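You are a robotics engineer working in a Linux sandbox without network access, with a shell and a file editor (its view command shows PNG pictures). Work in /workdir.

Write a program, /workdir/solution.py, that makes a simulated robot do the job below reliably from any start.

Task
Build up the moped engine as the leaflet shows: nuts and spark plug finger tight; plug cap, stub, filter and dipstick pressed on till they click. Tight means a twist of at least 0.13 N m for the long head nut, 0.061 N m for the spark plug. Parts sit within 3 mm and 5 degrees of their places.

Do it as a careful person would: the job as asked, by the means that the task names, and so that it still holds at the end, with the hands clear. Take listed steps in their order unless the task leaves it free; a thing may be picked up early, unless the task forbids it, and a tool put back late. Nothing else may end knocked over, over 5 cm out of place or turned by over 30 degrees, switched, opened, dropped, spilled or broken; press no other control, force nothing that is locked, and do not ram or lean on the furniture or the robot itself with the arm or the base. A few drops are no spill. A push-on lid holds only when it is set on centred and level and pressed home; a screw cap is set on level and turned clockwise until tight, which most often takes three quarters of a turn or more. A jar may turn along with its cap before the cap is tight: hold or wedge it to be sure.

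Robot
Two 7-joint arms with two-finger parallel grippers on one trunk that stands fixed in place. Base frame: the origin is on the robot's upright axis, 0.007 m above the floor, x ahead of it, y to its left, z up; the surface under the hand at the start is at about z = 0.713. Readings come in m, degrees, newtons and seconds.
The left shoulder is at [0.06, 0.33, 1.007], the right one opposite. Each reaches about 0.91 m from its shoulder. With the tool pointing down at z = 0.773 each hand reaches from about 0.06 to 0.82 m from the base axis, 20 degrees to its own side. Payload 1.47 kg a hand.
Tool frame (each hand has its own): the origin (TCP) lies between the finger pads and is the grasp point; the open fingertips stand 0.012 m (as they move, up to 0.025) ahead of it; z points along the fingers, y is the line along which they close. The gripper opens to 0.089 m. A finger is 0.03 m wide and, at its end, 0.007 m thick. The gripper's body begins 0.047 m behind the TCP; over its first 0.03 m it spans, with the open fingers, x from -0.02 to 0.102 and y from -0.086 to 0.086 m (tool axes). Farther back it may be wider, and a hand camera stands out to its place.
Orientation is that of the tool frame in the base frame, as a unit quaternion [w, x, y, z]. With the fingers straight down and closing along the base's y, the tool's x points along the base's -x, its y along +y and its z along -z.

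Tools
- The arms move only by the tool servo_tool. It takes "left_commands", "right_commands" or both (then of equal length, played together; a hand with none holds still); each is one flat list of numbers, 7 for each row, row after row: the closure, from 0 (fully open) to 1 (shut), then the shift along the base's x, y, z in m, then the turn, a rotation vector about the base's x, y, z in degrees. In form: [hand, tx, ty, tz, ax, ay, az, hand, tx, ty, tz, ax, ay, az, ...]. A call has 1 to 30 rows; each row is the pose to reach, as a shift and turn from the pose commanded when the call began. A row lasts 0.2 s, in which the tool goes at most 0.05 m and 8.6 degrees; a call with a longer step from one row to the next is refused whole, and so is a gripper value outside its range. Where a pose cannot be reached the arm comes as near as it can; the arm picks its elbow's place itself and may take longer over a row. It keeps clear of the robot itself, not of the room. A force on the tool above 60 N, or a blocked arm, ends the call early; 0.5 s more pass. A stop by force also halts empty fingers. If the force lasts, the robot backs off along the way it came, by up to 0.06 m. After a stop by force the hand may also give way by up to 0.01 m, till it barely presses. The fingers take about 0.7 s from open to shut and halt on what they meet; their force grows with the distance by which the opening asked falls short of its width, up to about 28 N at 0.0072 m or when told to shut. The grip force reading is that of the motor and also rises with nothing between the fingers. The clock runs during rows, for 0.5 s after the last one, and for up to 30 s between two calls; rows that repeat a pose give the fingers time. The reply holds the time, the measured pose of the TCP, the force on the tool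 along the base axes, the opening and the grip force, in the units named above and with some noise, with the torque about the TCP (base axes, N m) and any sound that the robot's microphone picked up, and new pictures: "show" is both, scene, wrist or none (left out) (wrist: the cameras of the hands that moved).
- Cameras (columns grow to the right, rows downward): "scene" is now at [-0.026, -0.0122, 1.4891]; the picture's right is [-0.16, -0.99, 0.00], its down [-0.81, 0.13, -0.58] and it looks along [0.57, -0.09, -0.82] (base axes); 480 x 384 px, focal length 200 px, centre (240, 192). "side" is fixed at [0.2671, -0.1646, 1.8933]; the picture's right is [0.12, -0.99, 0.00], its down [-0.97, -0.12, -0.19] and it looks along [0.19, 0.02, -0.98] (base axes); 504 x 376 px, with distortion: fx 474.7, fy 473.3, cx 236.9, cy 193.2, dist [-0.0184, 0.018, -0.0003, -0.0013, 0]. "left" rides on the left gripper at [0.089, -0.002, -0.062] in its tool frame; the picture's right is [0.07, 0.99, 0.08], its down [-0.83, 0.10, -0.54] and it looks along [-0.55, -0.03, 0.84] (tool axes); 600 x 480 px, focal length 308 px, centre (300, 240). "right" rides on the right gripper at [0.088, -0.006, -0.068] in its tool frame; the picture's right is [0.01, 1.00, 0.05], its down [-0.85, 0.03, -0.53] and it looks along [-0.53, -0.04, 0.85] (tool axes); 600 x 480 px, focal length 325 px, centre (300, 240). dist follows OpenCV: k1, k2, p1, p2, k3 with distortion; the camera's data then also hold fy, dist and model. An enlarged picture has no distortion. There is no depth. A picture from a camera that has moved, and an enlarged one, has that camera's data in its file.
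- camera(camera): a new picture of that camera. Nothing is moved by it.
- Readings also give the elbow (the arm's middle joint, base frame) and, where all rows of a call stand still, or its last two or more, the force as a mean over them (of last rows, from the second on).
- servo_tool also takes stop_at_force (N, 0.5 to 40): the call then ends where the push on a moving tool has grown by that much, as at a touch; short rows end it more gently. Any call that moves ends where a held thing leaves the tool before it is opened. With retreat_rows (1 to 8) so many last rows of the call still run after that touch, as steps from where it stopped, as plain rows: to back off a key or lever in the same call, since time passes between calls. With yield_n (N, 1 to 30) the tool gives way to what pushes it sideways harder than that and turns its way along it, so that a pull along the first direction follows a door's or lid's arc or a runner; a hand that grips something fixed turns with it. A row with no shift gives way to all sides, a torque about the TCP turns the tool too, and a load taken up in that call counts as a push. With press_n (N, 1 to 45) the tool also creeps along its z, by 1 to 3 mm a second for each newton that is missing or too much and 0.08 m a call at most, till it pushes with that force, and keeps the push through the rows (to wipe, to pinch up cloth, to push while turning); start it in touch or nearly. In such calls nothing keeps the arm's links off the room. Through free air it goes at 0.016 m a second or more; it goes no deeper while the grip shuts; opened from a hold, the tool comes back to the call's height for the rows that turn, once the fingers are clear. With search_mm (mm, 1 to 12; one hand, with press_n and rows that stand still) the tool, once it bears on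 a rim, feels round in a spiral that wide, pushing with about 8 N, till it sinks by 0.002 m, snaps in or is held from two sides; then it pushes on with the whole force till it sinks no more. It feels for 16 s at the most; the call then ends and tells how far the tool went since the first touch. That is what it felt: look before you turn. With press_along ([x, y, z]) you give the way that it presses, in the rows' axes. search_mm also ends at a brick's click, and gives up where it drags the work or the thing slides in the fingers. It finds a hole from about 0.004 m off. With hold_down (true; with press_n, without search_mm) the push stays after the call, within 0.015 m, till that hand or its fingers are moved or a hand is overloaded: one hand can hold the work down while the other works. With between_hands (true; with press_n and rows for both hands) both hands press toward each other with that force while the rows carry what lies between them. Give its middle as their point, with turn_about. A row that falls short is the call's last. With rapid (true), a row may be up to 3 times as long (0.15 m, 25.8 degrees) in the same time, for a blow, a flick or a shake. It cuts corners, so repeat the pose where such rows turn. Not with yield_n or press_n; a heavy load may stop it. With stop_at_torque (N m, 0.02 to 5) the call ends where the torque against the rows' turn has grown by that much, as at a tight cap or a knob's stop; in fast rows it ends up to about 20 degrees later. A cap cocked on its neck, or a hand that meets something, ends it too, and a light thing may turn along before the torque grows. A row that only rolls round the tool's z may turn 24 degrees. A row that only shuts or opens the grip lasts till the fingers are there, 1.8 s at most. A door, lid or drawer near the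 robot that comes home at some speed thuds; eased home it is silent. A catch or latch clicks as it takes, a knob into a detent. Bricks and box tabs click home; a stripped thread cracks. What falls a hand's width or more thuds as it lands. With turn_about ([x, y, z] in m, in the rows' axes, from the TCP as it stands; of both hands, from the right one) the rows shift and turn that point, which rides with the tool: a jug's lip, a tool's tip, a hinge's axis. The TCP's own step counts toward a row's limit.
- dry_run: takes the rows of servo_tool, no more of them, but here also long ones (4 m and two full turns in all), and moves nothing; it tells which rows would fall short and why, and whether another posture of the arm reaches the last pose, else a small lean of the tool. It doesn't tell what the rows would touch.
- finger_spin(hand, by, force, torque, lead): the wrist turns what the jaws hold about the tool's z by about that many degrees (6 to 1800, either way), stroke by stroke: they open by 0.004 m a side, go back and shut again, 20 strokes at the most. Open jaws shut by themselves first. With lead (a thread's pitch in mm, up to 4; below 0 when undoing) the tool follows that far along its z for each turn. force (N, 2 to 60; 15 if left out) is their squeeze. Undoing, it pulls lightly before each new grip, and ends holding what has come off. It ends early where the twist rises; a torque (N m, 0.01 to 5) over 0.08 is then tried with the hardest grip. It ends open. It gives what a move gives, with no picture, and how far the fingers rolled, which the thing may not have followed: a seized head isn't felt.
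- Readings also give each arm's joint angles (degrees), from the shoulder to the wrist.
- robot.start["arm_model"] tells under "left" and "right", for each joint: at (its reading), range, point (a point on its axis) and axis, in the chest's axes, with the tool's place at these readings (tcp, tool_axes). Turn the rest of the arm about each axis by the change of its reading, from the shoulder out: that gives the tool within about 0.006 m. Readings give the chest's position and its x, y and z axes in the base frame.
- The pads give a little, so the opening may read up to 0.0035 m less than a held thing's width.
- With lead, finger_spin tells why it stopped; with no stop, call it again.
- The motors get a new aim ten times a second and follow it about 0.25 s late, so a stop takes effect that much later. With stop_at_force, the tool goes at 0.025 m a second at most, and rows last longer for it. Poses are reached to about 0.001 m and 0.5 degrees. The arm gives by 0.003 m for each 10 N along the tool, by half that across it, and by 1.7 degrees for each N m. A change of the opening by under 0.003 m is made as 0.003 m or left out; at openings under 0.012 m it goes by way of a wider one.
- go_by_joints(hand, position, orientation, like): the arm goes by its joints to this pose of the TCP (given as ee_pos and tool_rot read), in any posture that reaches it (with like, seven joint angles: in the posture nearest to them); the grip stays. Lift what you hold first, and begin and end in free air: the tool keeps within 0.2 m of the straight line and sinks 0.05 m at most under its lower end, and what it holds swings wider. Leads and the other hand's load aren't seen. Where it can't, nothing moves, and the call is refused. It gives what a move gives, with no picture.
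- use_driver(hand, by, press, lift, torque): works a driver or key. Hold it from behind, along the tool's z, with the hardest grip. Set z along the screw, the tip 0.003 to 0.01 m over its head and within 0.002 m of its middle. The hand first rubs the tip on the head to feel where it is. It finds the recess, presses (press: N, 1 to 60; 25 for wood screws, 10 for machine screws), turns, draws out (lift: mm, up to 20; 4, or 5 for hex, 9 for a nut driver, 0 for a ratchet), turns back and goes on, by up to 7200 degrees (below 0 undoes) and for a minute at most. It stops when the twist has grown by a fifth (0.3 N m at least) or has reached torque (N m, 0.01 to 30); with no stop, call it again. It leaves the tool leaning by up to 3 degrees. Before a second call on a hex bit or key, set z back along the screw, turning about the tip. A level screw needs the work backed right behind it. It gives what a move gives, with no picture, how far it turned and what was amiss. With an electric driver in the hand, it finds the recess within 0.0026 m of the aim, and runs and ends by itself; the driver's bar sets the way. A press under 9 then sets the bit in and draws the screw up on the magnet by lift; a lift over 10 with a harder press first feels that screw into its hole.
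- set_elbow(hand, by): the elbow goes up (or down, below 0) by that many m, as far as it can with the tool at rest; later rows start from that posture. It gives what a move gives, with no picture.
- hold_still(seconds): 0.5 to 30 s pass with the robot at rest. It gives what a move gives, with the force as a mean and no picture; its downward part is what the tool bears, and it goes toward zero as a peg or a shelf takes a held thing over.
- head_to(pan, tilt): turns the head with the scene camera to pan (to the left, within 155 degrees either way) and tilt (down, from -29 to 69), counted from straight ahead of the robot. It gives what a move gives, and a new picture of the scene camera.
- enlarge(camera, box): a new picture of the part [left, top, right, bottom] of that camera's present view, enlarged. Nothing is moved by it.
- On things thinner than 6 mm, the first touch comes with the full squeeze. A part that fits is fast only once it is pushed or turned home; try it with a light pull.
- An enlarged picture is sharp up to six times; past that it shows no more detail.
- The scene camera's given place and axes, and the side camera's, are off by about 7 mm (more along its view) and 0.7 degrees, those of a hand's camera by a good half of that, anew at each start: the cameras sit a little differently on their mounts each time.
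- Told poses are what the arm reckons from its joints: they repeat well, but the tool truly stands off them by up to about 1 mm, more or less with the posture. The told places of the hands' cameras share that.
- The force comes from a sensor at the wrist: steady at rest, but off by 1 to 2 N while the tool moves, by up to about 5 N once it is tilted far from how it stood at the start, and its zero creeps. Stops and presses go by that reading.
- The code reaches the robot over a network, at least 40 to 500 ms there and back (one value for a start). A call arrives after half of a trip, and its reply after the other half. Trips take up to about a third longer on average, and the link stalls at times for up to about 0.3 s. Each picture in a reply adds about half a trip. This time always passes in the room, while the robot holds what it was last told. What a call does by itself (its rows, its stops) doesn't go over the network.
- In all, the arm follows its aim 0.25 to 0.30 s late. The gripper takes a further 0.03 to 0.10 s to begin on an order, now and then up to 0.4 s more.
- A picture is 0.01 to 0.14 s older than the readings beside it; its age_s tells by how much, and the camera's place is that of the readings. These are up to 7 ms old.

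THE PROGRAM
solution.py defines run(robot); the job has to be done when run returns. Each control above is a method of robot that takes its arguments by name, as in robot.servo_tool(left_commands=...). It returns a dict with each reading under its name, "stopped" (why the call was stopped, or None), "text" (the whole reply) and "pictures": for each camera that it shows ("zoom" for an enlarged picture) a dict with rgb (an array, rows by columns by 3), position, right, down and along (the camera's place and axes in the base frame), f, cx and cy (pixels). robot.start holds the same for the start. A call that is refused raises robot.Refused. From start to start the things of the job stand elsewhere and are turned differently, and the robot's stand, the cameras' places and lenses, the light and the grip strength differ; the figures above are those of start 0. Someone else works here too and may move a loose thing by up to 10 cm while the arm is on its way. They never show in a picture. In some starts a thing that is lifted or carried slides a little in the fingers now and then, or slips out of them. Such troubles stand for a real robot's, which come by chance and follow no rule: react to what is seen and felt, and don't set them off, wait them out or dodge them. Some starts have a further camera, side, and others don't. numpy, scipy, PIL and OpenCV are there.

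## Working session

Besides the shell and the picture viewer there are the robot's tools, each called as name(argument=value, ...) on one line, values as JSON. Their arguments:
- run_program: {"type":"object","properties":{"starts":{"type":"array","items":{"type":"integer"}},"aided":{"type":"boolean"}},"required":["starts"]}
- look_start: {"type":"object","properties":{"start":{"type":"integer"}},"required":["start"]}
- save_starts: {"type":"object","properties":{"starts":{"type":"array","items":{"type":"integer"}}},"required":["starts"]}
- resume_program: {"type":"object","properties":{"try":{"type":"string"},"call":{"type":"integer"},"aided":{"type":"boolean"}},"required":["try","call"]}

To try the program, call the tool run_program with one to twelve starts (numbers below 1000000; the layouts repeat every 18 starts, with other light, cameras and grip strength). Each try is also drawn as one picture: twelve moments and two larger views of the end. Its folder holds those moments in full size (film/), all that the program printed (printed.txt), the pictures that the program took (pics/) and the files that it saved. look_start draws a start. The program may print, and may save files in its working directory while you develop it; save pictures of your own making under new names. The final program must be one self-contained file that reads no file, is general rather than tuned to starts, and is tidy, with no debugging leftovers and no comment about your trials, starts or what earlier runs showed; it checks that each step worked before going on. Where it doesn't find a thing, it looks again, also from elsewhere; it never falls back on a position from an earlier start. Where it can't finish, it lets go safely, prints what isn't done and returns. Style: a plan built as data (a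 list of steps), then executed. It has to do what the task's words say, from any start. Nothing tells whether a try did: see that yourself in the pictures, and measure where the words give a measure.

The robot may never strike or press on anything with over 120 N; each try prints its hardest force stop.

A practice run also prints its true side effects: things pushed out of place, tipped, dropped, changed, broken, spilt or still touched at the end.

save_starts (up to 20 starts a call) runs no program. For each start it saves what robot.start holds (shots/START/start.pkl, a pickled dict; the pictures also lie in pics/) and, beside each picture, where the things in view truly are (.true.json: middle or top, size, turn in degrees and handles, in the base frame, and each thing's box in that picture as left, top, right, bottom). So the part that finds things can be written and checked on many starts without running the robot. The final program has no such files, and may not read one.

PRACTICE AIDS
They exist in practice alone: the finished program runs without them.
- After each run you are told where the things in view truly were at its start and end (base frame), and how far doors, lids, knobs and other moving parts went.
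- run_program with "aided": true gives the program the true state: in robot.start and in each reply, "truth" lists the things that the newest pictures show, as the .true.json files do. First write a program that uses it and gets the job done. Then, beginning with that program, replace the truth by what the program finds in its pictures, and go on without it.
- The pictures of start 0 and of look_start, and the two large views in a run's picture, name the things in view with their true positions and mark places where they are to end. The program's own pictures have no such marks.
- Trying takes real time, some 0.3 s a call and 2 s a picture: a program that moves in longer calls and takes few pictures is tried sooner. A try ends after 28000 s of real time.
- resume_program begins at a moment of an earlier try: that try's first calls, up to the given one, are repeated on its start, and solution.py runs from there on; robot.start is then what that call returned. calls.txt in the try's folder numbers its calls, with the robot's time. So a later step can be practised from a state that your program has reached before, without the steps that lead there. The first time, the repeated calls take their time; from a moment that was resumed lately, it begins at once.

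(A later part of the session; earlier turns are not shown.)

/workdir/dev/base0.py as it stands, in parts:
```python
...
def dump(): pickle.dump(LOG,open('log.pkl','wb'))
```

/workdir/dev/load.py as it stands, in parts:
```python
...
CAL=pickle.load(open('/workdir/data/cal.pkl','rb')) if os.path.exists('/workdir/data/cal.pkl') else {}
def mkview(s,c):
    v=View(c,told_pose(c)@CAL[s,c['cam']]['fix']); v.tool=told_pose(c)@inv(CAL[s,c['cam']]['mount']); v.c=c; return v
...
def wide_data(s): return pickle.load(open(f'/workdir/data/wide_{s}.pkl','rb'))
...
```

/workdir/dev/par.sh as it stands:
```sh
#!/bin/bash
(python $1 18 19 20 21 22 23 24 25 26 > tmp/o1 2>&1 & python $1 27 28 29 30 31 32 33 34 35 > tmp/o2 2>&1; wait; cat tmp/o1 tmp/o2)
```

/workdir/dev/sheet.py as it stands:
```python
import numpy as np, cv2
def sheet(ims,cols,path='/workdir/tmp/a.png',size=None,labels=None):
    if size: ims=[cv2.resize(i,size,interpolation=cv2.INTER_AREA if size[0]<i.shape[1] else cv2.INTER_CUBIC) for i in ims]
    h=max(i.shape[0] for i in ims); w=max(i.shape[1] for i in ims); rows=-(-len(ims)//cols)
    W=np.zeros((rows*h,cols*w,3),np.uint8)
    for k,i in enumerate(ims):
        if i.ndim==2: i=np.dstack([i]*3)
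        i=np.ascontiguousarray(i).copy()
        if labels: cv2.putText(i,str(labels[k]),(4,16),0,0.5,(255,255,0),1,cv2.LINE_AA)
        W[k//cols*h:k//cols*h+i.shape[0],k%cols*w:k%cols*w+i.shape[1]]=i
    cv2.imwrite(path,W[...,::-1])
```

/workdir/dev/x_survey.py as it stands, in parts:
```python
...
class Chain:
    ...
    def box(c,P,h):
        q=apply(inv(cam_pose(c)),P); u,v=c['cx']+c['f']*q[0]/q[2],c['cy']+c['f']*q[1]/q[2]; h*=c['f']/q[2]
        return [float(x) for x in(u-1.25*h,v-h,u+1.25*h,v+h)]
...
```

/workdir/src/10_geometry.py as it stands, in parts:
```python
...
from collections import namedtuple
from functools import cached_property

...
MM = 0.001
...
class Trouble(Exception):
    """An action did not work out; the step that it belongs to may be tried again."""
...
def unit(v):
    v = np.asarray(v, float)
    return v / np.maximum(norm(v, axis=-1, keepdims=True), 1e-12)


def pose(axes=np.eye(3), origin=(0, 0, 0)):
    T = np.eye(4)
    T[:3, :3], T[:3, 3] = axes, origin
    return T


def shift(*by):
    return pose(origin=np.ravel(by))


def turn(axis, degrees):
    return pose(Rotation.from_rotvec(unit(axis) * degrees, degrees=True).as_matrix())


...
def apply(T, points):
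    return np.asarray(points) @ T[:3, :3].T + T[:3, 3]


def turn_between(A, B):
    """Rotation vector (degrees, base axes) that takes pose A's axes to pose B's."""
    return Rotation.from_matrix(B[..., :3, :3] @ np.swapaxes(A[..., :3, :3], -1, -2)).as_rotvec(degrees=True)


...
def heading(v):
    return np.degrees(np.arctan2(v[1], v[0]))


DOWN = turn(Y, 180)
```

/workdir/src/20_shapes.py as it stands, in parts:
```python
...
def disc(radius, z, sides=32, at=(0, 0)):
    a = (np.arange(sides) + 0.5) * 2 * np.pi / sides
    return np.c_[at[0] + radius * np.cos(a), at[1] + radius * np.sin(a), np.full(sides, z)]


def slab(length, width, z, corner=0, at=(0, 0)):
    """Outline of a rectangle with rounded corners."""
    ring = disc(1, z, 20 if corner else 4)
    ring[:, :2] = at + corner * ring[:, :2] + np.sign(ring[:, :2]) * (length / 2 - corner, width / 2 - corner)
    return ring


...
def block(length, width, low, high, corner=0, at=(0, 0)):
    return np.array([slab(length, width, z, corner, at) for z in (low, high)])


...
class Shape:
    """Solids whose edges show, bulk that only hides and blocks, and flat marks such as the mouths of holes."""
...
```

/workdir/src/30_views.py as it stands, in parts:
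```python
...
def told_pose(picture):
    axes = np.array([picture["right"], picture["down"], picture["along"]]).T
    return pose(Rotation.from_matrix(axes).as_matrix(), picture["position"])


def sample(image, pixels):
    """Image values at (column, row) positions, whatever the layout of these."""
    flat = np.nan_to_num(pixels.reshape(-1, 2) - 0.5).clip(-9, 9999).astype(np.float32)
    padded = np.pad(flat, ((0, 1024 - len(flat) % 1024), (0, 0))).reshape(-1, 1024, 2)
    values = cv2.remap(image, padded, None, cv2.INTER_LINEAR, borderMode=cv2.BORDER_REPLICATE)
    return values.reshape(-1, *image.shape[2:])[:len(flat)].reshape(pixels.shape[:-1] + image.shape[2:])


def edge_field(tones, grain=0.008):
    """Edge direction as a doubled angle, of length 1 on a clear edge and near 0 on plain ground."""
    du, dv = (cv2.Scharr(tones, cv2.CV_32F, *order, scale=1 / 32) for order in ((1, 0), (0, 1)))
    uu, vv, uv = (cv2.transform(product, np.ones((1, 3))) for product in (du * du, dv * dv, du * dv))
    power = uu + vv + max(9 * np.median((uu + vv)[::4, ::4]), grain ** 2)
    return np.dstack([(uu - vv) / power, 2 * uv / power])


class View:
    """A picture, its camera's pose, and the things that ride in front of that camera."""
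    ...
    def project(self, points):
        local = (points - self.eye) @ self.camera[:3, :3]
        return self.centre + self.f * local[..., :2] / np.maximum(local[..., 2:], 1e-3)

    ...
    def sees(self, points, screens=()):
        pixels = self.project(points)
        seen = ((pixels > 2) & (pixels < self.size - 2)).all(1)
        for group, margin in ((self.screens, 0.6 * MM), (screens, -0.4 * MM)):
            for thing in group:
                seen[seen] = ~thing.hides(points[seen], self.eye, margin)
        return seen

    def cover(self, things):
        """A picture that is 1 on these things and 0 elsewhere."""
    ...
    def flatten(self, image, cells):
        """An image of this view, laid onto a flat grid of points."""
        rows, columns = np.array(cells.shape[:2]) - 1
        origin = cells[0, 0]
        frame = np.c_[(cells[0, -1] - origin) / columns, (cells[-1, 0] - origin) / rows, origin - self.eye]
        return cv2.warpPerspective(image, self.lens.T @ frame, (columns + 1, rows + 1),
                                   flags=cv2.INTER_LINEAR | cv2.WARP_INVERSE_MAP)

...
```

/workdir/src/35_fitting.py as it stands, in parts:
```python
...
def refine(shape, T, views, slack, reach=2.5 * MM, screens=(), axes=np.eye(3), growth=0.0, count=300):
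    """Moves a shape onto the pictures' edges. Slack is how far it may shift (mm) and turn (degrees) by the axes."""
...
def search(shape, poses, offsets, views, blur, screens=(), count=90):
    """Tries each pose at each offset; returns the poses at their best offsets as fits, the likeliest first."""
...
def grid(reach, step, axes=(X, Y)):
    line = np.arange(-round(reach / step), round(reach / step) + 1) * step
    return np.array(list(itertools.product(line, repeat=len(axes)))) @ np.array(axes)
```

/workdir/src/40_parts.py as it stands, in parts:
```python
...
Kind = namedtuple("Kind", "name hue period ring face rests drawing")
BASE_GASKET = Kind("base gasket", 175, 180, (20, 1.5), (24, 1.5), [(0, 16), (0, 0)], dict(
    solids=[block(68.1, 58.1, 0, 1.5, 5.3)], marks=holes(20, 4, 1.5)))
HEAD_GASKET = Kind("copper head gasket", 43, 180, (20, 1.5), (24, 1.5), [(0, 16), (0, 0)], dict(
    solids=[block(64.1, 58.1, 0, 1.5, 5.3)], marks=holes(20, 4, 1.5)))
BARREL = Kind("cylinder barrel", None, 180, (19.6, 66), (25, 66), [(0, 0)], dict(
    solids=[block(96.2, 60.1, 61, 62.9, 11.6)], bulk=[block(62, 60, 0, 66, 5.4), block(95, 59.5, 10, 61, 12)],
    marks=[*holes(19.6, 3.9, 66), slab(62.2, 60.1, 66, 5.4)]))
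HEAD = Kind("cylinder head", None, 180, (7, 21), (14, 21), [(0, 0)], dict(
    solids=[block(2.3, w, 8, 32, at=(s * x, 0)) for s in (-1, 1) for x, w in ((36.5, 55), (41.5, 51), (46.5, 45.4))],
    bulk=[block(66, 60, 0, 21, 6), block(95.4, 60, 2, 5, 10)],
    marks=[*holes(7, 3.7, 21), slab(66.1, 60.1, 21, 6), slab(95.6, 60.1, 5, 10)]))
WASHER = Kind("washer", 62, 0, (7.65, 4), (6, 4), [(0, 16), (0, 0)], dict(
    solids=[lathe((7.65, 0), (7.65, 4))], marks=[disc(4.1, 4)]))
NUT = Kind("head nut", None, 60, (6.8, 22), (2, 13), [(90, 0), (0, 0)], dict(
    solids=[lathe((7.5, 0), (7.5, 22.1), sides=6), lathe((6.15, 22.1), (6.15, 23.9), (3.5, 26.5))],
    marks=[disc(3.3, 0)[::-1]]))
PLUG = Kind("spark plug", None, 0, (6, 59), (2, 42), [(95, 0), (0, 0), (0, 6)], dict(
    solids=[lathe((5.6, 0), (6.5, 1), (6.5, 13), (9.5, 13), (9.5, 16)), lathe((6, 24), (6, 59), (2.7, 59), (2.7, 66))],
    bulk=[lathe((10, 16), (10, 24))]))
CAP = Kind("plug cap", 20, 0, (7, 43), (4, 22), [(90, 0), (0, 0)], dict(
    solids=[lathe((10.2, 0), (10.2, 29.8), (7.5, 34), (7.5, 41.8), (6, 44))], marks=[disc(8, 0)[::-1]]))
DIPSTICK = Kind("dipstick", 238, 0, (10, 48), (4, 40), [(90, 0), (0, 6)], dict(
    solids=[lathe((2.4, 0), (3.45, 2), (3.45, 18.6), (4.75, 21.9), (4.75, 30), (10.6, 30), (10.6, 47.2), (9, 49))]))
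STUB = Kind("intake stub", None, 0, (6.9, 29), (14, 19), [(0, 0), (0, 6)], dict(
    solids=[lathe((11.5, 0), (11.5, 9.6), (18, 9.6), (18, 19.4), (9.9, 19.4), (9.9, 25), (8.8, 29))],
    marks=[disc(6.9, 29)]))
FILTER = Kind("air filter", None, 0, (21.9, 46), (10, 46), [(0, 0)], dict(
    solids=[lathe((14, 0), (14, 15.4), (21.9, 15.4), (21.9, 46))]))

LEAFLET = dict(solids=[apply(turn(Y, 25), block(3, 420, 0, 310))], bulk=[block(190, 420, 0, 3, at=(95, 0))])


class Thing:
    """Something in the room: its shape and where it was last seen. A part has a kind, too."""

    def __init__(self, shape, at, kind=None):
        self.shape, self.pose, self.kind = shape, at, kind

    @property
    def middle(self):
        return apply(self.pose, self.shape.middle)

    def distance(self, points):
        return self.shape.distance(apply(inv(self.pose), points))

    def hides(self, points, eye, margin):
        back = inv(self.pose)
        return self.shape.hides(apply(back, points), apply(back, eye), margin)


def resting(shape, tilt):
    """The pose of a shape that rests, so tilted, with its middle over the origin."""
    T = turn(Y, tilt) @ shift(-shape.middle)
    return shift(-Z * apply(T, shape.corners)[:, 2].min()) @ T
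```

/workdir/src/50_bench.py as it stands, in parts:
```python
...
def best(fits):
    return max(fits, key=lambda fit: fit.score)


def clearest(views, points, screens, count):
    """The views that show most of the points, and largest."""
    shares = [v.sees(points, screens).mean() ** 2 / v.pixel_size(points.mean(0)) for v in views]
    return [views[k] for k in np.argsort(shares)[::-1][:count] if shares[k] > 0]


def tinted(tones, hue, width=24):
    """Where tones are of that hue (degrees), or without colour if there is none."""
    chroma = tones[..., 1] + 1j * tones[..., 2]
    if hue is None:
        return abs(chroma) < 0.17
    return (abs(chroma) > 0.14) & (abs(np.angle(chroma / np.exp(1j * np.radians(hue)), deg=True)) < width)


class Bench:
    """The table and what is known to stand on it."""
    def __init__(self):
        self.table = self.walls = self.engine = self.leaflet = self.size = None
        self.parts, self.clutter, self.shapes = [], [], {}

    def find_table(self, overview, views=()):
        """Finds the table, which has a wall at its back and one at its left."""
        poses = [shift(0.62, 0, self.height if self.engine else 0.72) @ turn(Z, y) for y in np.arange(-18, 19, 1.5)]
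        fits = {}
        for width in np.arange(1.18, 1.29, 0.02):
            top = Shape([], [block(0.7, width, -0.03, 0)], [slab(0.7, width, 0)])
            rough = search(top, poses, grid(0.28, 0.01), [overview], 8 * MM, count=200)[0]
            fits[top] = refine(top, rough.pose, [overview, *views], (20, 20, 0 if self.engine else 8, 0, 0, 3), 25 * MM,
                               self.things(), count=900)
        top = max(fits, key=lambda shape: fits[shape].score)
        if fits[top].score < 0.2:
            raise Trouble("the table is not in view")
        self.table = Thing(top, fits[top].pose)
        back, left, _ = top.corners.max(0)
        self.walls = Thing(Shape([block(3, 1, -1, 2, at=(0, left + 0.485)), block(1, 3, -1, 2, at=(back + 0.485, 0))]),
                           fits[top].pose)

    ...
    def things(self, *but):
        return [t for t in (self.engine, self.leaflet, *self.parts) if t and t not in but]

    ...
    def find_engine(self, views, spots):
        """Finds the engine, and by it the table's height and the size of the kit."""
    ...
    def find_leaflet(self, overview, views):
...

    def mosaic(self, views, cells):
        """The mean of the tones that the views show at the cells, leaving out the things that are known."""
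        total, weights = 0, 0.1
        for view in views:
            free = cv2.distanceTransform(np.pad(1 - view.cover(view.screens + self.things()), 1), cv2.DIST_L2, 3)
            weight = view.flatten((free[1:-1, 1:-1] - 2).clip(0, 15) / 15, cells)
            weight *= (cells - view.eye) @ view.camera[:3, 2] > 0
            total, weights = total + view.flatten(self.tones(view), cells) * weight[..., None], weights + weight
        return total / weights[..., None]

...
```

View /workdir/tmp/a.png

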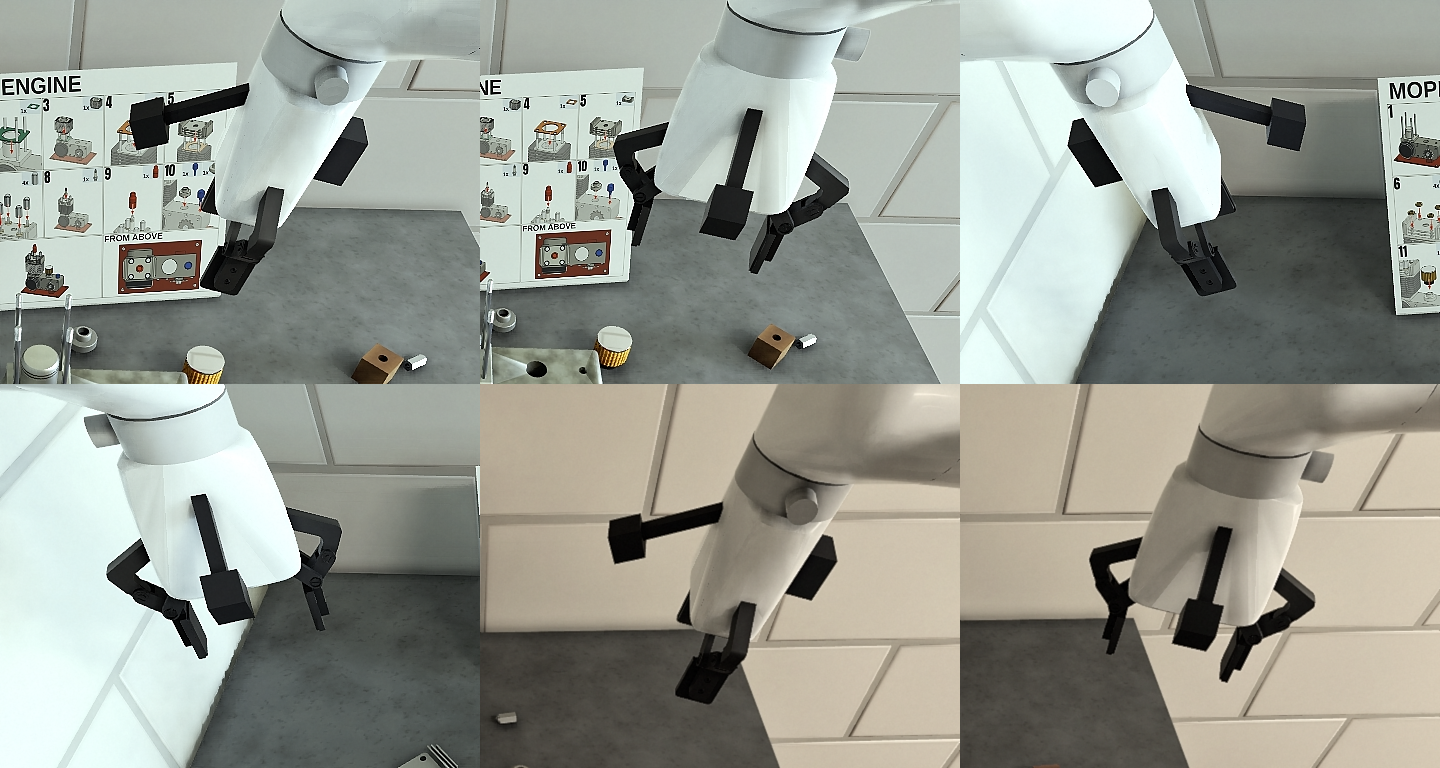

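```bash
cd /workdir && cat > src/60_body.py <<'E'
# ---------------------------------------------------------------- the robot's body

FULL_GAP = 88.7 * MM
HALF_FINGER = 15 * MM


def fingertip(gap):
    """How far the fingertips stand ahead of the TCP at this opening."""
    return np.sqrt(0.055 ** 2 - (gap / 2 - 0.0089) ** 2) - 0.0308


def finger_boxes(gap):
    """Both fingers as boxes in the tool frame: low corner, high corner and the room that each should have (mm)."""
    g, t = gap / 2 / MM, fingertip(gap) / MM
    one = [((-15, g, t - 16), (15, g + 8, t), 4), ((-15, g, t - 36), (15, g + 14, t - 16), 5),
           ((-15, g, t - 48), (15, g + 24, t - 36), 7), ((-8, g, -100), (8, g + 42, t - 48), 10)]
    return one + [((a[0], -b[1], a[2]), (b[0], -a[1], b[2]), room) for a, b, room in one]


PALM_BOXES = [((-20, -52, -90), (20, 52, -47), 10), ((-38, -55, -150), (38, 55, -77), 12),
              ((-52, -25, -125), (-25, 25, -85), 12)]


def balls(low, high, room, finest=12):
    """A box as balls along its surface: rows of centre, radius and the room that it should have (m)."""
    low, high = np.array(low, float), np.array(high, float)
    radius = min((high - low).min() / 2, finest)
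    counts = np.ceil((high - low - 2 * radius) / (1.5 * radius + 2) - 1e-6).astype(int) + 1
    index = np.indices(counts).reshape(3, -1).T
    index = index[((index == 0) | (index == counts - 1)).any(1)]
    centres = low + radius + index / np.maximum(counts - 1, 1) * (high - low - 2 * radius)
    return np.c_[centres, np.tile((radius, room), (len(centres), 1))] * MM


@lru_cache
def hand_balls(gap, eye):
    stalk = np.c_[np.linspace((30 * MM, 0, -115 * MM), eye, 8), np.tile((8 * MM, 12 * MM), (8, 1))]
    return np.concatenate([*(balls(*box, finest=box[2] - 2) for box in finger_boxes(gap)),
                           *(balls(*box) for box in PALM_BOXES), stalk, [[*eye, 21 * MM, 12 * MM]]])


@lru_cache
def finger_shape(gap):
    return Shape(bulk=[block(b[0] - a[0], b[1] - a[1], a[2], b[2], at=((a[0] + b[0]) / 2, (a[1] + b[1]) / 2))
                       for a, b, _ in finger_boxes(gap) + PALM_BOXES[:1]], size=MM)


def carried(poses, group):
    """A group of balls at each of the poses."""
    moved = np.tile(group, (len(poses), 1, 1))
    moved[..., :3] = group[:, :3] @ poses[:, :3, :3].transpose(0, 2, 1) + poses[:, None, :3, 3]
    return moved


class Chain:
    """An arm's kinematics, worked out for many sets of joint angles at once."""

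    # Balls round the links: the joint that each is counted from, its offsets along joint axes, and its radius (mm).
    LINKS = [(0, {2: 80, 1: 60}, 60), (0, {2: 160, 1: 15}, 62), (0, {2: 230}, 58), (3, {}, 58), (3, {3: -65}, 58),
             (4, {4: -320, 3: -65}, 55), (4, {4: -260, 3: -40}, 55), (4, {4: -200, 3: -15}, 55),
             (4, {4: -140, 5: -20}, 55), (4, {4: -80, 5: -70}, 48), (4, {5: -65}, 55), (4, {}, 55),
             (6, {6: -90}, 52), (6, {6: -30}, 58)]

    def __init__(self, model, chest):
        self.at = np.array(model["at"])
        self.low, self.high = np.array(model["range"]).T
        self.points, self.axes = apply(chest, model["point"]), unit(model["axis"]) @ chest[:3, :3].T
        self.tool = chest @ pose(Rotation.from_matrix(np.transpose(model["tool_axes"])).as_matrix(), model["tcp"])
        self.shoulder, self.sense = self.points[0], np.sign(self.axes[0, 2])

    def forward(self, joints):
        """The tool's poses, and the joints' points and axes."""
        T = np.tile(np.eye(4), (len(joints), 1, 1))
        points, axes = [], []
        for point, axis, by in zip(self.points, self.axes, np.radians(joints - self.at).T[:, :, None, None]):
            points.append(T[:, :3, :3] @ point + T[:, :3, 3])
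            axes.append(T[:, :3, :3] @ axis)
            cross = np.cross(np.eye(3), axis)
            T[:, :3, :3] = T[:, :3, :3] @ (np.eye(3) + np.sin(by) * cross + (1 - np.cos(by)) * (cross @ cross))
            T[:, :3, 3] = points[-1] - T[:, :3, :3] @ point
        return T @ self.tool, np.stack(points, 1), np.stack(axes, 1)

    def rates(self, joints):
        T, points, axes = self.forward(joints)
        return T, np.concatenate([np.cross(axes, T[:, None, :3, 3] - points), 0.25 * axes], 2)

    def solve(self, targets, joints, swivel=1.0, rounds=30):
        """Joint angles near the given ones that reach the targets, and whether they do."""
        joints, busy = np.array(joints, float), np.arange(len(joints))
        for _ in range(rounds):
            T, rates = self.rates(joints[busy])
            error = np.c_[targets[busy, :3, 3] - T[:, :3, 3], 0.25 * np.radians(turn_between(T, targets[busy]))]
            rates[:, 2] *= swivel
            step = rates @ np.linalg.solve(rates.transpose(0, 2, 1) @ rates + 1e-4 * np.eye(6), error[..., None])
            step = np.degrees(step[..., 0])
            joints[busy] += step / np.maximum(1, abs(step[:, :6]).max(1, keepdims=True) / 20)
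            joints[:, :6] = joints.clip(self.low + 4, self.high - 4)[:, :6]
            busy = busy[norm(error, axis=1) > 0.3 * MM]
            if not len(busy):
                break
        return joints, ~np.isin(np.arange(len(joints)), busy)

    def postures(self, targets):
        """Ways to reach the targets: for each the number of its target, and its joint angles."""
        wrists = targets[:, :3, 3] - 0.25 * targets[:, :3, 2] - self.shoulder
        seeds = np.array([(k, self.sense * heading(wrist) - swivel, 10, swivel, 100, roll, bend, 0)
                          for k, wrist in enumerate(wrists) if norm(wrist) < 0.73
                          for swivel in (0, -22, 22, -50, 50)
                          for roll, bend in ((0, 70), (0, -30), (-100, 60), (100, 60))]).reshape(-1, 8)
        index = seeds[:, 0].astype(int)
        if not len(index):
            return index, seeds[:, 1:]
        joints, reached = self.solve(targets[index], seeds[:, 1:], swivel=0)
        joints[:, 6] = (joints[:, 6] + 180) % 360 - 180
        index, joints = index[reached], joints[reached]
        distinct = np.unique(np.c_[index, joints // 15], axis=0, return_index=True)[1]
        return index[distinct], joints[distinct]

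    def strain(self, joints):
        """0 for an easy posture, 1 where a joint is at its end or the arm can hardly move some way."""
        slack = np.minimum(joints - self.low, self.high - joints).min(1)
        agility = np.linalg.svd(self.rates(joints)[1], compute_uv=False)[:, -1]
        return np.maximum(1 - slack / 20, 1 - agility / 0.1).clip(0)

    def links(self, joints):
        _, points, axes = self.forward(joints)
        links = np.zeros((len(joints), len(self.LINKS), 5))
        for k, (joint, offsets, radius) in enumerate(self.LINKS):
            links[:, k, :3] = points[:, joint] + sum(self.sense * by * MM * axes[:, a] for a, by in offsets.items())
            links[:, k, 3:] = radius * MM, 60 * MM
        return links


E
python - <<'E'
import re
p='/workdir/src/10_geometry.py'; s=open(p).read()
s=s.replace("from functools import cached_property","from functools import cached_property, lru_cache")
open(p,'w').write(s)
E
python - <<'E'
exec(open('dev/load.py').read())
d=wide_data(18); st=d['start']
chest=pose(np.transpose(st['chest axes']),st['chest position'])
K={n:Chain(st['arm_model'][n],chest) for n in('left','right')}
print(len(hand_balls(0.02,(0.089,0,-0.062))))
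k=K['right']
for r in (0.2,.3,.4,.5,.6,.65,.68,.7,.71,.72):
    T=np.array([shift(0.06+r,-0.33,0.74)@turn(Z,90)@DOWN]); t=time.time(); i,q=k.postures(T)
    print(r,len(i),round(time.time()-t,3),k.strain(q) if len(q) else '', q[abs(q[:,2]).argmin()].round() if len(q) else '')
T=np.array([shift(0.5,0.05,0.92)@turn(Z,y)@turn(Y,l)@DOWN for y in (180,) for l in (90,)]); i,q=k.postures(T); print(np.c_[q.round(),k.strain(q)],T)
T=np.array([shift(0.5,0.05,0.92)@turn(Z,y)@turn(Y,l)@DOWN for y in range(0,360,15) for l in (0,15,30,45,60,75,90,-45)]); t=time.time(); i,q=k.postures(T); print(len(T),len(i),len(set(i)),time.time()-t)
c=d['log'][5]; print({k:v for k,v in c.items() if k!='rgb'}); print(CAL[18,'left']['mount'],CAL[18,'left']['fix'])
E
```

```text
425
0.2 1 0.016 [0.6948] [-18.   9.  22. 154. 169. -18. -76.]
0.3 7 0.015 [0.7468 0.305  0.5894 0.3496 0.5373 0.5893 0.7466] [ -0.   2.   0. 163.  -0.  15.  90.]
0.4 7 0.013 [0.2135 0.1305 0.2924 0.1813 0.281  0.2926 0.2138] [ -0.  15.   0. 144.  -0.  22.  90.]
0.5 7 0.013 [0.     0.     0.2826 0.2471 0.     0.     0.    ] [  0.  28.   0. 122.  -0.  31.  90.]
0.6 5 0.014 [0.0682 0.0695 0.0617 0.0695 0.0683] [ 0. 42.  0. 95. -0. 42. 90.]
0.65 5 0.015 [0.2162 0.2274 0.2255 0.2274 0.2162] [ 0. 52.  0. 79. -0. 50. 90.]
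0.68 5 0.013 [0.364  0.3744 0.3743 0.3744 0.364 ] [ 0. 59.  0. 66. -0. 56. 90.]
0.7 5 0.014 [0.5146 0.5201 0.5201 0.52   0.5145] [ 0. 65.  0. 55. -0. 61. 90.]
0.71 5 0.014 [0.6246 0.6245 0.6246 0.6237 0.6246] [ 0. 69.  0. 47. -0. 64. 90.]
0.72 8 0.013 [0.7905 0.8048 0.7864 0.8009 0.8051 0.7831 0.7906 0.7767] [ 0. 74.  0. 36. -0. 69. 90.]
[[  14.       35.       50.      130.     -130.       96.      144.        0.    ]
 [  40.       25.       22.      128.     -121.       84.      151.        0.    ]
 [  61.       24.        0.      128.     -116.       77.      155.        0.    ]
 [  64.       52.        0.      109.       66.      -82.      -17.        0.35  ]
 [  82.       26.      -22.      127.     -112.       69.      158.        0.1311]
 [  84.       55.      -22.      111.       75.      -68.      -11.        0.1647]
 [ 107.       36.      -50.      126.     -105.       55.      162.        0.3438]
 [ 108.       70.      -50.      112.       92.      -44.       -6.        0.4765]] [[[ 0.   -0.    1.    0.5 ]
  [-0.   -1.   -0.    0.05]
  [ 1.    0.   -0.    0.92]
  [ 0.    0.    0.    1.  ]]]
192 959 148 0.2555358409881592
{'position': array([ 0.511 , -0.1229,  1.1319]), 'right': array([ 0.9735, -0.2271, -0.0298]), 'down': array([-0.207 , -0.9277,  0.3105]), 'along': array([-0.0981, -0.2961, -0.9502]), 'f': 323.6, 'cx': 300.0, 'cy': 240.0, 'age_s': 0.034, 'cam': 'right', 'tag': 'survey', 'T': array([[ 0.1714,  0.9848,  0.0293,  0.4999],
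       [ 0.9695, -0.1739,  0.1728, -0.1999],
       [ 0.1753, -0.0012, -0.9845,  1.05  ],
       [ 0.    ,  0.    ,  0.    ,  1.    ]]), 'j': [15.3, -7.3, -3.1, 112.6, 9.5, 71.2, -70.6], 'gap': 0.0887}
[[ 0.0298 -0.8633 -0.5038  0.0906]
 [ 0.9995  0.0219  0.0215 -0.0027]
 [-0.0075 -0.5042  0.8635 -0.0627]
 [ 0.      0.      0.      1.    ]] [[ 1.     -0.003   0.003  -0.0002]
 [ 0.003   1.     -0.0002  0.0011]
 [-0.003   0.0002  1.      0.0051]
 [ 0.      0.      0.      1.    ]]
```

```bash
cd /workdir && cat > dev/state.py <<'E'
exec(open('/workdir/dev/load.py').read())
KINDS={k.name:k for k in globals().values() if isinstance(k,Kind)}
def load_views(s):
    d=wide_data(s); c=d['log'][0]; ov=View(c,told_pose(c))
    V=[mkview(s,c) for c in d['log'] if c['tag']=='survey']
    for v in V: v.screens=[Thing(finger_shape(v.c['gap']),v.tool)]
    return d,ov,V
E
python - <<'E'
p='/workdir/src/50_bench.py'; s=open(p).read()
a=s.index("    def find_table"); b=s.index("    @property\n    def height")
s=s[:a]+'''    def find_table(self, overview, views=()):
        """Finds the table, which has a wall at its back and one at its left."""
        top = Shape(**TABLE, size=MM)
        poses = [shift(0.62, 0, self.height if self.engine else 0.72) @ turn(Z, y) for y in np.arange(-18, 19, 1.5)]
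        fit = search(top, poses, grid(0.28, 0.01), [overview], 8 * MM, count=200)[0]
        fit = refine(top, fit.pose, [overview, *views], (20, 20, 0 if self.engine else 8, 0, 0, 3), 25 * MM,
                     self.things(), count=900)
        if fit.score < 0.2:
            raise Trouble("the table is not in view")
        self.table, self.walls = Thing(top, fit.pose), Thing(Shape(**WALLS, size=MM), fit.pose)
        self.tscore = fit.score

'''+s[b:]
open(p,'w').write(s)
p='/workdir/src/40_parts.py'; s=open(p).read()
s=s.replace('''at=(95, 0))])


class''','''at=(95, 0))])
TABLE = dict(bulk=[block(700, 1200, -30, 0)], marks=[slab(700, 1200, 0)])
WALLS = dict(bulk=[block(3000, 1000, -1000, 2000, at=(0, 1095)), block(1000, 3000, -1000, 2000, at=(845, 0))])


class''')
open(p,'w').write(s)
E
cat > dev/t_base.py <<'E'
exec(open('/workdir/dev/state.py').read())
cv2.setNumThreads(1)
for s in map(int,sys.argv[1:]):
    d,ov,V=load_views(s); b=Bench()
    c=d['start']['pictures']['scene']; v0=View(c,told_pose(c)); w=[]
    def note(): w.append((round(b.walls.distance(np.array([[.05,0,1]]))[0].item(),3),round(heading(b.table.pose[:,0]).item(),1),round(float(b.tscore),2)))
    try: b.find_table(v0); note()
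    except Trouble: w.append(None)
    b.find_table(ov); note(); b.find_engine(V,np.r_[CAL[s,'left']['spots'],CAL[s,'right']['spots']]); b.find_leaflet(ov,V); b.find_table(ov,V); note()
    print(s,w,round(heading(b.engine.pose[:,1]),1),round((b.engine.pose@[-.557,0,0,1]-[.05,0,1,1])@-b.engine.pose[:,0],3))
    pickle.dump(b,open(f'data/bench_{s}.pkl','wb'))
E
bash dev/par.sh dev/t_base.py
```

```text
18 [(0.482, -2.1, 0.45), (0.495, -1.5, 0.53), (0.509, -2.2, 0.58)] -2.3 0.516
19 [(0.557, 1.0, 0.49), (0.557, 1.0, 0.65), (0.572, 0.9, 0.62)] 1.1 0.583
20 [(0.698, -5.5, 0.47), (0.702, -5.9, 0.57), (0.71, -6.1, 0.66)] -6.1 0.718
21 [(0.759, 1.7, 0.51), (0.765, 1.6, 0.58), (0.758, 1.8, 0.69)] 1.8 0.769
22 [(0.596, 6.2, 0.45), (0.596, 6.2, 0.57), (0.597, 6.1, 0.75)] 6.0 0.604
23 [(0.693, 3.5, 0.55), (0.695, 3.4, 0.59), (0.686, 3.8, 0.65)] 3.7 0.695
24 [(0.683, -1.4, 0.48), (0.69, -1.4, 0.56), (0.684, -1.5, 0.73)] -1.6 0.697
25 [(0.535, 1.1, 0.54), (0.528, 1.7, 0.63), (0.517, 1.2, 0.5)] 1.2 0.52
26 [(0.686, 2.1, 0.47), (0.687, 2.0, 0.68), (0.662, 1.8, 0.59)] 1.8 0.672
27 [(0.586, -4.7, 0.49), (0.598, -5.6, 0.54), (0.619, -6.4, 0.65)] -6.4 0.629
28 [(0.523, 5.8, 0.48), (0.526, 5.9, 0.65), (0.53, 5.2, 0.65)] 4.8 0.54
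29 [(0.576, 5.8, 0.52), (0.575, 5.8, 0.62), (0.572, 5.6, 0.68)] 5.4 0.581
30 [(0.658, -6.7, 0.49), (0.657, -6.5, 0.66), (0.67, -6.3, 0.67)] -6.4 0.678
31 [(0.598, 4.9, 0.57), (0.603, 4.7, 0.68), (0.582, 5.5, 0.45)] 5.4 0.568
32 [(0.549, 3.7, 0.67), (0.551, 3.6, 0.72), (0.566, 3.6, 0.52)] 3.6 0.575
33 [(0.547, -3.5, 0.55), (0.549, -3.4, 0.62), (0.535, -2.7, 0.39)] -3.7 0.553
34 [(0.529, 5.2, 0.55), (0.523, 5.8, 0.66), (0.506, 5.2, 0.7)] 5.1 0.513
35 [(0.53, 0.3, 0.55), (0.528, 0.2, 0.64), (0.536, -0.2, 0.51)] 0.2 0.542
```

```bash
cd /workdir && cat > dev/t_wood.py <<'E'
exec(open('/workdir/dev/state.py').read())
ims=[]
for s in range(18,36):
    d,ov,V=load_views(s); b=pickle.load(open(f'data/bench_{s}.pkl','rb'))
    cells=b.cells(.0025)+Z*.015
    tot=0;W=.01
    for v in V:
        w=v.flatten((1-v.cover(v.screens+[b.leaflet])).astype('f4'),cells)*((cells - v.eye) @ v.camera[:3, 2] > 0)*unit(v.eye-cells)[...,2]**12
        tot=tot+v.flatten(v.smooth,cells)*w[...,None]; W=W+w
    ims.append((tot/W[...,None]).astype('u1')[::-1,::-1][55:])
sheet(ims,3,labels=range(18,36))
E
python dev/t_wood.py
```

```text
(no output)
```

View /workdir/tmp/a.png

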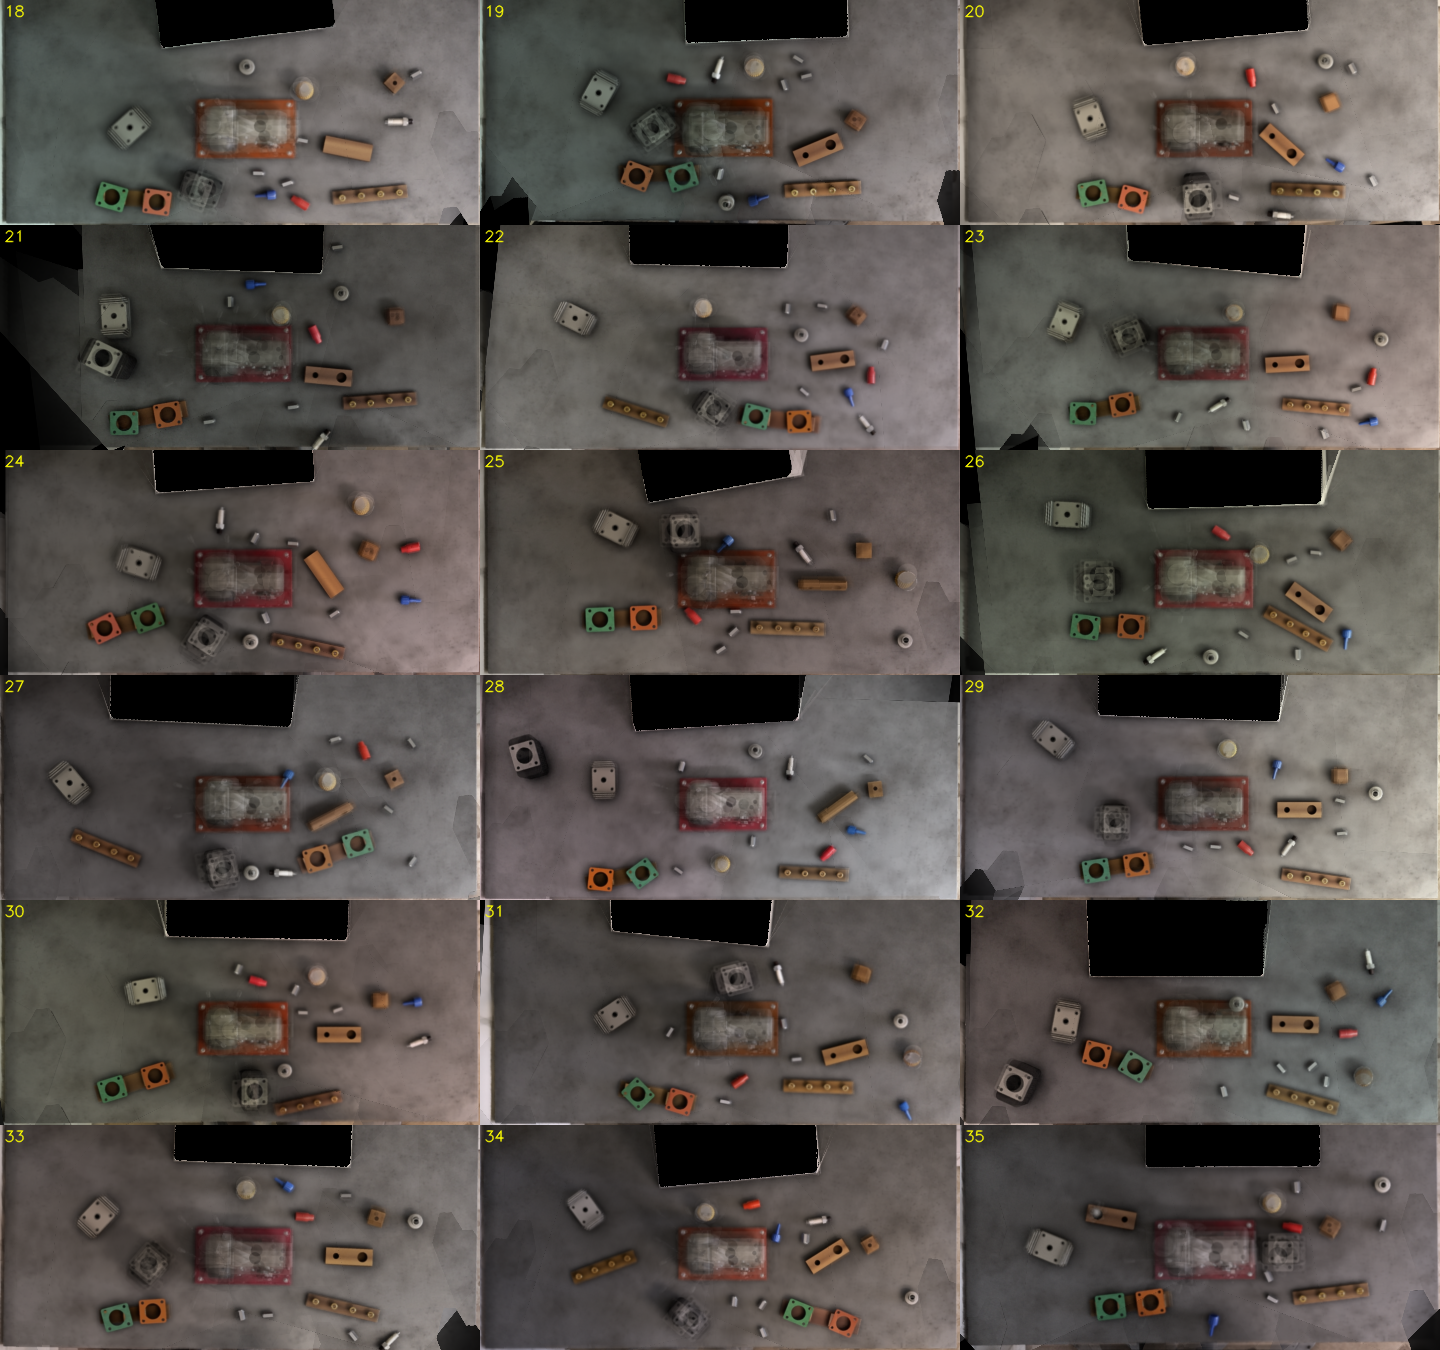

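```bash
cd /workdir && python - <<'E'
p='/workdir/src/40_parts.py'; s=open(p).read()
s=s.replace('''
LEAFLET = dict''','''
DRILLED_BLOCK = Kind("drilled block", 47, 180, None, (10, 17), [(0, 0), (90, 0)], dict(solids=[block(40, 115, 0, 17)]))
CUBE = Kind("wooden cube", 47, 90, None, (13, 36), [(0, 0)], dict(solids=[block(35.5, 35.5, 0, 35.5)]))
PEG_BOARD = Kind("peg board", 47, 180, None, (9, 16), [(0, 0)], dict(solids=[block(32, 180, 0, 16)]))
GASKET_REST = Kind("gasket rest", 47, 180, None, (12, 15), [(0, 0)], dict(solids=[block(40, 190, 0, 15)]))

# What is on the bench, and how many of each; the plainer to see, the earlier it is looked for.
KIT = [(BARREL, 1), (BASE_GASKET, 1), (HEAD_GASKET, 1), (HEAD, 1), (FILTER, 1), (DRILLED_BLOCK, 1), (WASHER, 4),
       (PEG_BOARD, 1), (CUBE, 1), (GASKET_REST, 1), (CAP, 1), (DIPSTICK, 1), (PLUG, 1), (STUB, 1), (NUT, 4)]

LEAFLET = dict''')
open(p,'w').write(s)
p='/workdir/src/50_bench.py'; s=open(p).read()
a=s.index("    def mosaic")
s=s[:a]+'''    def mosaic(self, views, cells, screens):
        """The mean of the tones that the views show at the cells, leaving out the screens."""
        total, weights = 0, 0.1
        for view in views:
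            free = cv2.distanceTransform(np.pad(1 - view.cover(view.screens + screens), 1), cv2.DIST_L2, 3)
            weight = view.flatten((free[1:-1, 1:-1] - 2).clip(0, 15) / 15, cells)
            weight *= (cells - view.eye) @ view.camera[:3, 2] > 0
            total, weights = total + view.flatten(self.tones(view), cells) * weight[..., None], weights + weight
        return total / weights[..., None]

    def hints(self, kind, tilt, support, views, screens):
        """Places that suggest such a thing, the best first: by its ring if it stands, else as a patch."""
        shape, step = self.shape(kind), 1.5 * MM
        ringed = kind.ring and not tilt
        z = self.size * kind.ring[1] if ringed else apply(resting(shape, tilt), shape.middle)[2]
        cells = self.cells(step) + Z * (support * MM + z)
        tones = self.mosaic(views, cells, screens)
        if ringed:
            v, u = np.mgrid[-20:21, -20:21]
            ring = np.exp(-(np.hypot(u, v) - self.size * kind.ring[0] / step) ** 2 + 2j * np.arctan2(v, u))
            field = edge_field(tones, 0.06) / abs(ring).sum()
            lure = cv2.filter2D(field[..., 0], -1, ring.real) + cv2.filter2D(field[..., 1], -1, ring.imag)
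        else:
            lure = tinted(tones, kind.hue).astype(np.float32)
            if kind.hue is None:
                brush = cv2.getStructuringElement(cv2.MORPH_ELLIPSE, (15, 15))
                lure = cv2.morphologyEx(tones[..., 0], cv2.MORPH_TOPHAT, brush) * (0.3 + 0.7 * lure)
            lure = cv2.GaussianBlur(lure, (0, 0), (0.25 if kind.ring else 0.45) * shape.radius / step)
        lure[:, :8] = lure[:, -12:] = lure[-12:] = 0
        for thing in screens:
            margin = 12 * MM if thing is self.leaflet else 3 * MM
            near = norm(cells - thing.middle, axis=2) < thing.shape.radius + margin
            lure[near] *= thing.distance(cells[near]) > margin
        peaks = (lure == ndimage.maximum_filter(lure, int(min(1.6 * shape.radius, 0.05) / step))) & (lure > 0.015)
        return cells[peaks][np.argsort(-lure[peaks])]

    def colour_share(self, kind, T, views, screens):
        """How much of a thing's face has the colour that it should have."""
        face = apply(T, self.size * disc(*kind.face, 12))
        tones = np.concatenate([sample(self.tones(v), v.project(face[v.sees(face, screens)])) for v in views])
        lit = tones[:, 0] + 0.6 * norm(tones[:, 1:], axis=1) > -0.25
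        return np.sum(lit & tinted(tones, kind.hue)) / max(len(tones), 1)

    def recognise(self, kind, place, views, rests, reach, screens):
        """The best fit of such a thing that rests within reach of a place."""
        shape, fits = self.shape(kind), []
        step = np.clip(shape.radius / 25, 1.2 * MM, 2.4 * MM)
        for tilt, support in rests:
            yaws = np.arange(0, 360 if tilt % 180 else kind.period + 1e-3, 6 if shape.radius > 0.03 else 12)
            poses = [shift(*place[:2], self.height + support * MM) @ turn(Z, y) @ resting(shape, tilt) for y in yaws]
            fits += search(shape, poses, grid(reach, step), views[:4], 0.7 * step, screens, 70)[:4]
        return best(refine(shape, fit.pose, views, (3, 3, 1, 0, 0, 8), screens=screens, count=120)
                    for fit in sorted(fits, key=lambda fit: -fit.score)[:3])

    def find(self, kind, views, count):
        """Fits of things of that kind, other than the known ones, the likeliest first."""
        shape, fits = self.shape(kind), []
        for tilt, support in kind.rests:
            if sum(fit.score > 0.4 for fit in fits) >= count:
                break
            screens = [t for t in self.things() if t.top > self.height + (support + 3) * MM]
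            reach = 4 * MM if kind.ring and not tilt else min(4 * MM + 0.6 * shape.radius, 25 * MM)
            for place in self.hints(kind, tilt, support, views, screens)[:3 * count + 3]:
                near = clearest(views, place + grid(shape.radius, shape.radius), screens, 6)
                if near:
                    fit = self.recognise(kind, place, near, [(tilt, support)], reach, screens)
                    share = self.colour_share(kind, fit.pose, near, screens)
                    if all(t.distance(apply(fit.pose, [Z * kind.face[1] * self.size]))[0] > 2 * MM for t in screens):
                        fits.append(fit._replace(score=fit.score * min(1, 2 * share)))
        apart = []
        for fit in sorted(fits, key=lambda fit: -fit.score):
            if all(shape.distance(apply(inv(other.pose) @ fit.pose, [shape.middle]))[0] > 4 * MM for other in apart):
                apart.append(fit)
        return apart


'''
s=s.replace("        self.tscore = fit.score\n","").replace("self.parts, self.clutter, self.shapes = [], [], {}","self.parts, self.shapes = [], {}")
open(p,'w').write(s)
p='/workdir/src/40_parts.py'; s=open(p).read()
s=s.replace('''    def distance(self, points):
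        return self.shape.distance(apply''','''    @property
    def top(self):
        return apply(self.pose, self.shape.corners)[:, 2].max()

    def distance(self, points):
        return self.shape.distance(apply''')
open(p,'w').write(s)
E
cat > dev/t_find.py <<'E'
exec(open('/workdir/dev/state.py').read())
cv2.setNumThreads(1)
TRUE.update({'drilled block':'drilled wooden block','wooden cube':'dipstick block','peg board':'washer peg board','gasket rest':'gasket rest'})
for s in map(int,sys.argv[1:]):
    d,ov,V=load_views(s); t0=time.time(); b=pickle.load(open(f'data/bench_{s}.pkl','rb')); out=str(s)
    for kind,n in KIT:
        F=b.find(kind,V,n); P=[Thing(b.shape(kind),f.pose,kind) for f in F[:n]]; b.parts+=P; tr=[t['centre'] for t in d['truth'] if t['name']==TRUE[kind.name]]
        err=max([min(norm(p.middle-t) for p in P) for t in tr]+[0]) if F else 1
        if err>.004 or not F or F[:n][-1].score<.45 or (len(F)>n and F[n].score>F[n-1].score-.15): out+=f" | {kind.name.split()[-1][:4]} {F[:n][-1].score if F else 0:.2f}/{F[n].score if len(F)>n else 0:.2f}"+(f' ERR {err*1000:.0f}' if err>.004 else '')
    print(out.replace('0.','.'),f't{time.time()-t0:.0f}',flush=True)
    pickle.dump([(t.kind.name,t.pose) for t in b.parts],open(f'data/parts_{s}.pkl','wb'))
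E
bash dev/par.sh dev/t_find.py
cat > dev/t_map.py <<'E'
exec(open('/workdir/dev/state.py').read())
ims=[]
for s in range(18,36):
    b=pickle.load(open(f'data/bench_{s}.pkl','rb')); cells=b.cells(.0025)+Z*.015
    if not os.path.exists(f'tmp/map{s}.png'):
        d,ov,V=load_views(s); tot=0;W=.01
        for v in V:
            w=v.flatten((1-v.cover(v.screens+[b.leaflet])).astype('f4'),cells)*((cells - v.eye) @ v.camera[:3, 2] > 0)*unit(v.eye-cells)[...,2]**12
            tot=tot+v.flatten(v.smooth,cells)*w[...,None]; W=W+w
        cv2.imwrite(f'tmp/map{s}.png',(tot/W[...,None]).astype('u1'))
    im=cv2.imread(f'tmp/map{s}.png')
    for n,T in pickle.load(open(f'data/parts_{s}.pkl','rb')):
        P=(apply(inv(b.table.pose)@T,b.shape(KINDS[n]).corners)[:,:2]+(.35,.6))/.0025
        cv2.polylines(im,[cv2.convexHull(P[:,::-1].round().astype('i4'))],True,(0,255,0) if KINDS[n].ring else (255,255,0))
    ims.append(im[::-1,::-1][75:,40:])
sheet(ims,3,labels=range(18,36))
E
python dev/t_map.py
```

```text
18 | wash .50/.37 | nut .35/.20 ERR 5 t39
19 | wash .55/.45 | rest .39/.13 | nut .45/.20 ERR 4 t34
20 | wash .59/.58 ERR 48 | rest .11/.10 | cap .22/.00 ERR 413 | nut .31/.28 ERR 249 t40
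21 | wash .64/.51 | plug .43/.22 | nut .33/.24 ERR 5 t38
22 | wash .65/.57 | rest .35/.00 | nut .44/.25 ERR 5 t33
23 | wash .59/.55 ERR 44 | rest .18/.03 | nut .40/.37 t33
24 | nut .39/.24 ERR 5 t42
25 | wash .57/.56 ERR 94 | rest .32/.00 | nut .42/.29 t36
26 | wash .57/.56 | rest .44/.00 | nut .44/.23 ERR 5 t29
27 | bloc .51/.40 | wash .63/.57 | rest .21/.10 | dips .42/.00 | nut .40/.22 ERR 143 t41
28 | bloc .45/.38 | wash .62/.59 | boar .52/.39 | rest .32/.27 | plug .37/.23 | nut .34/.24 ERR 6 t42
29 | wash .66/.61 | boar .64/.44 ERR 4 | rest .41/.31 ERR 5 | nut .43/.38 t32
30 | wash .53/.50 ERR 131 | plug .28/.27 ERR 306 | nut .30/.26 ERR 60 t41
31 | wash .47/.44 ERR 44 | rest .44/.29 | nut .42/.21 ERR 4 t34
32 | wash .59/.58 ERR 46 | rest .24/.00 | plug .41/.22 | stub .50/.01 ERR 6 | nut .37/.22 t39
33 | wash .61/.59 ERR 45 | rest .14/.00 ERR 471 | cap .00/.00 ERR 470 | plug .43/.22 | nut .44/.25 ERR 4 t36
34 | wash .58/.51 ERR 44 | rest .39/.00 t36
35 | wash .56/.53 | boar .69/.14 ERR 7 | rest .21/.12 ERR 15 | nut .46/.23 ERR 4 t35
```

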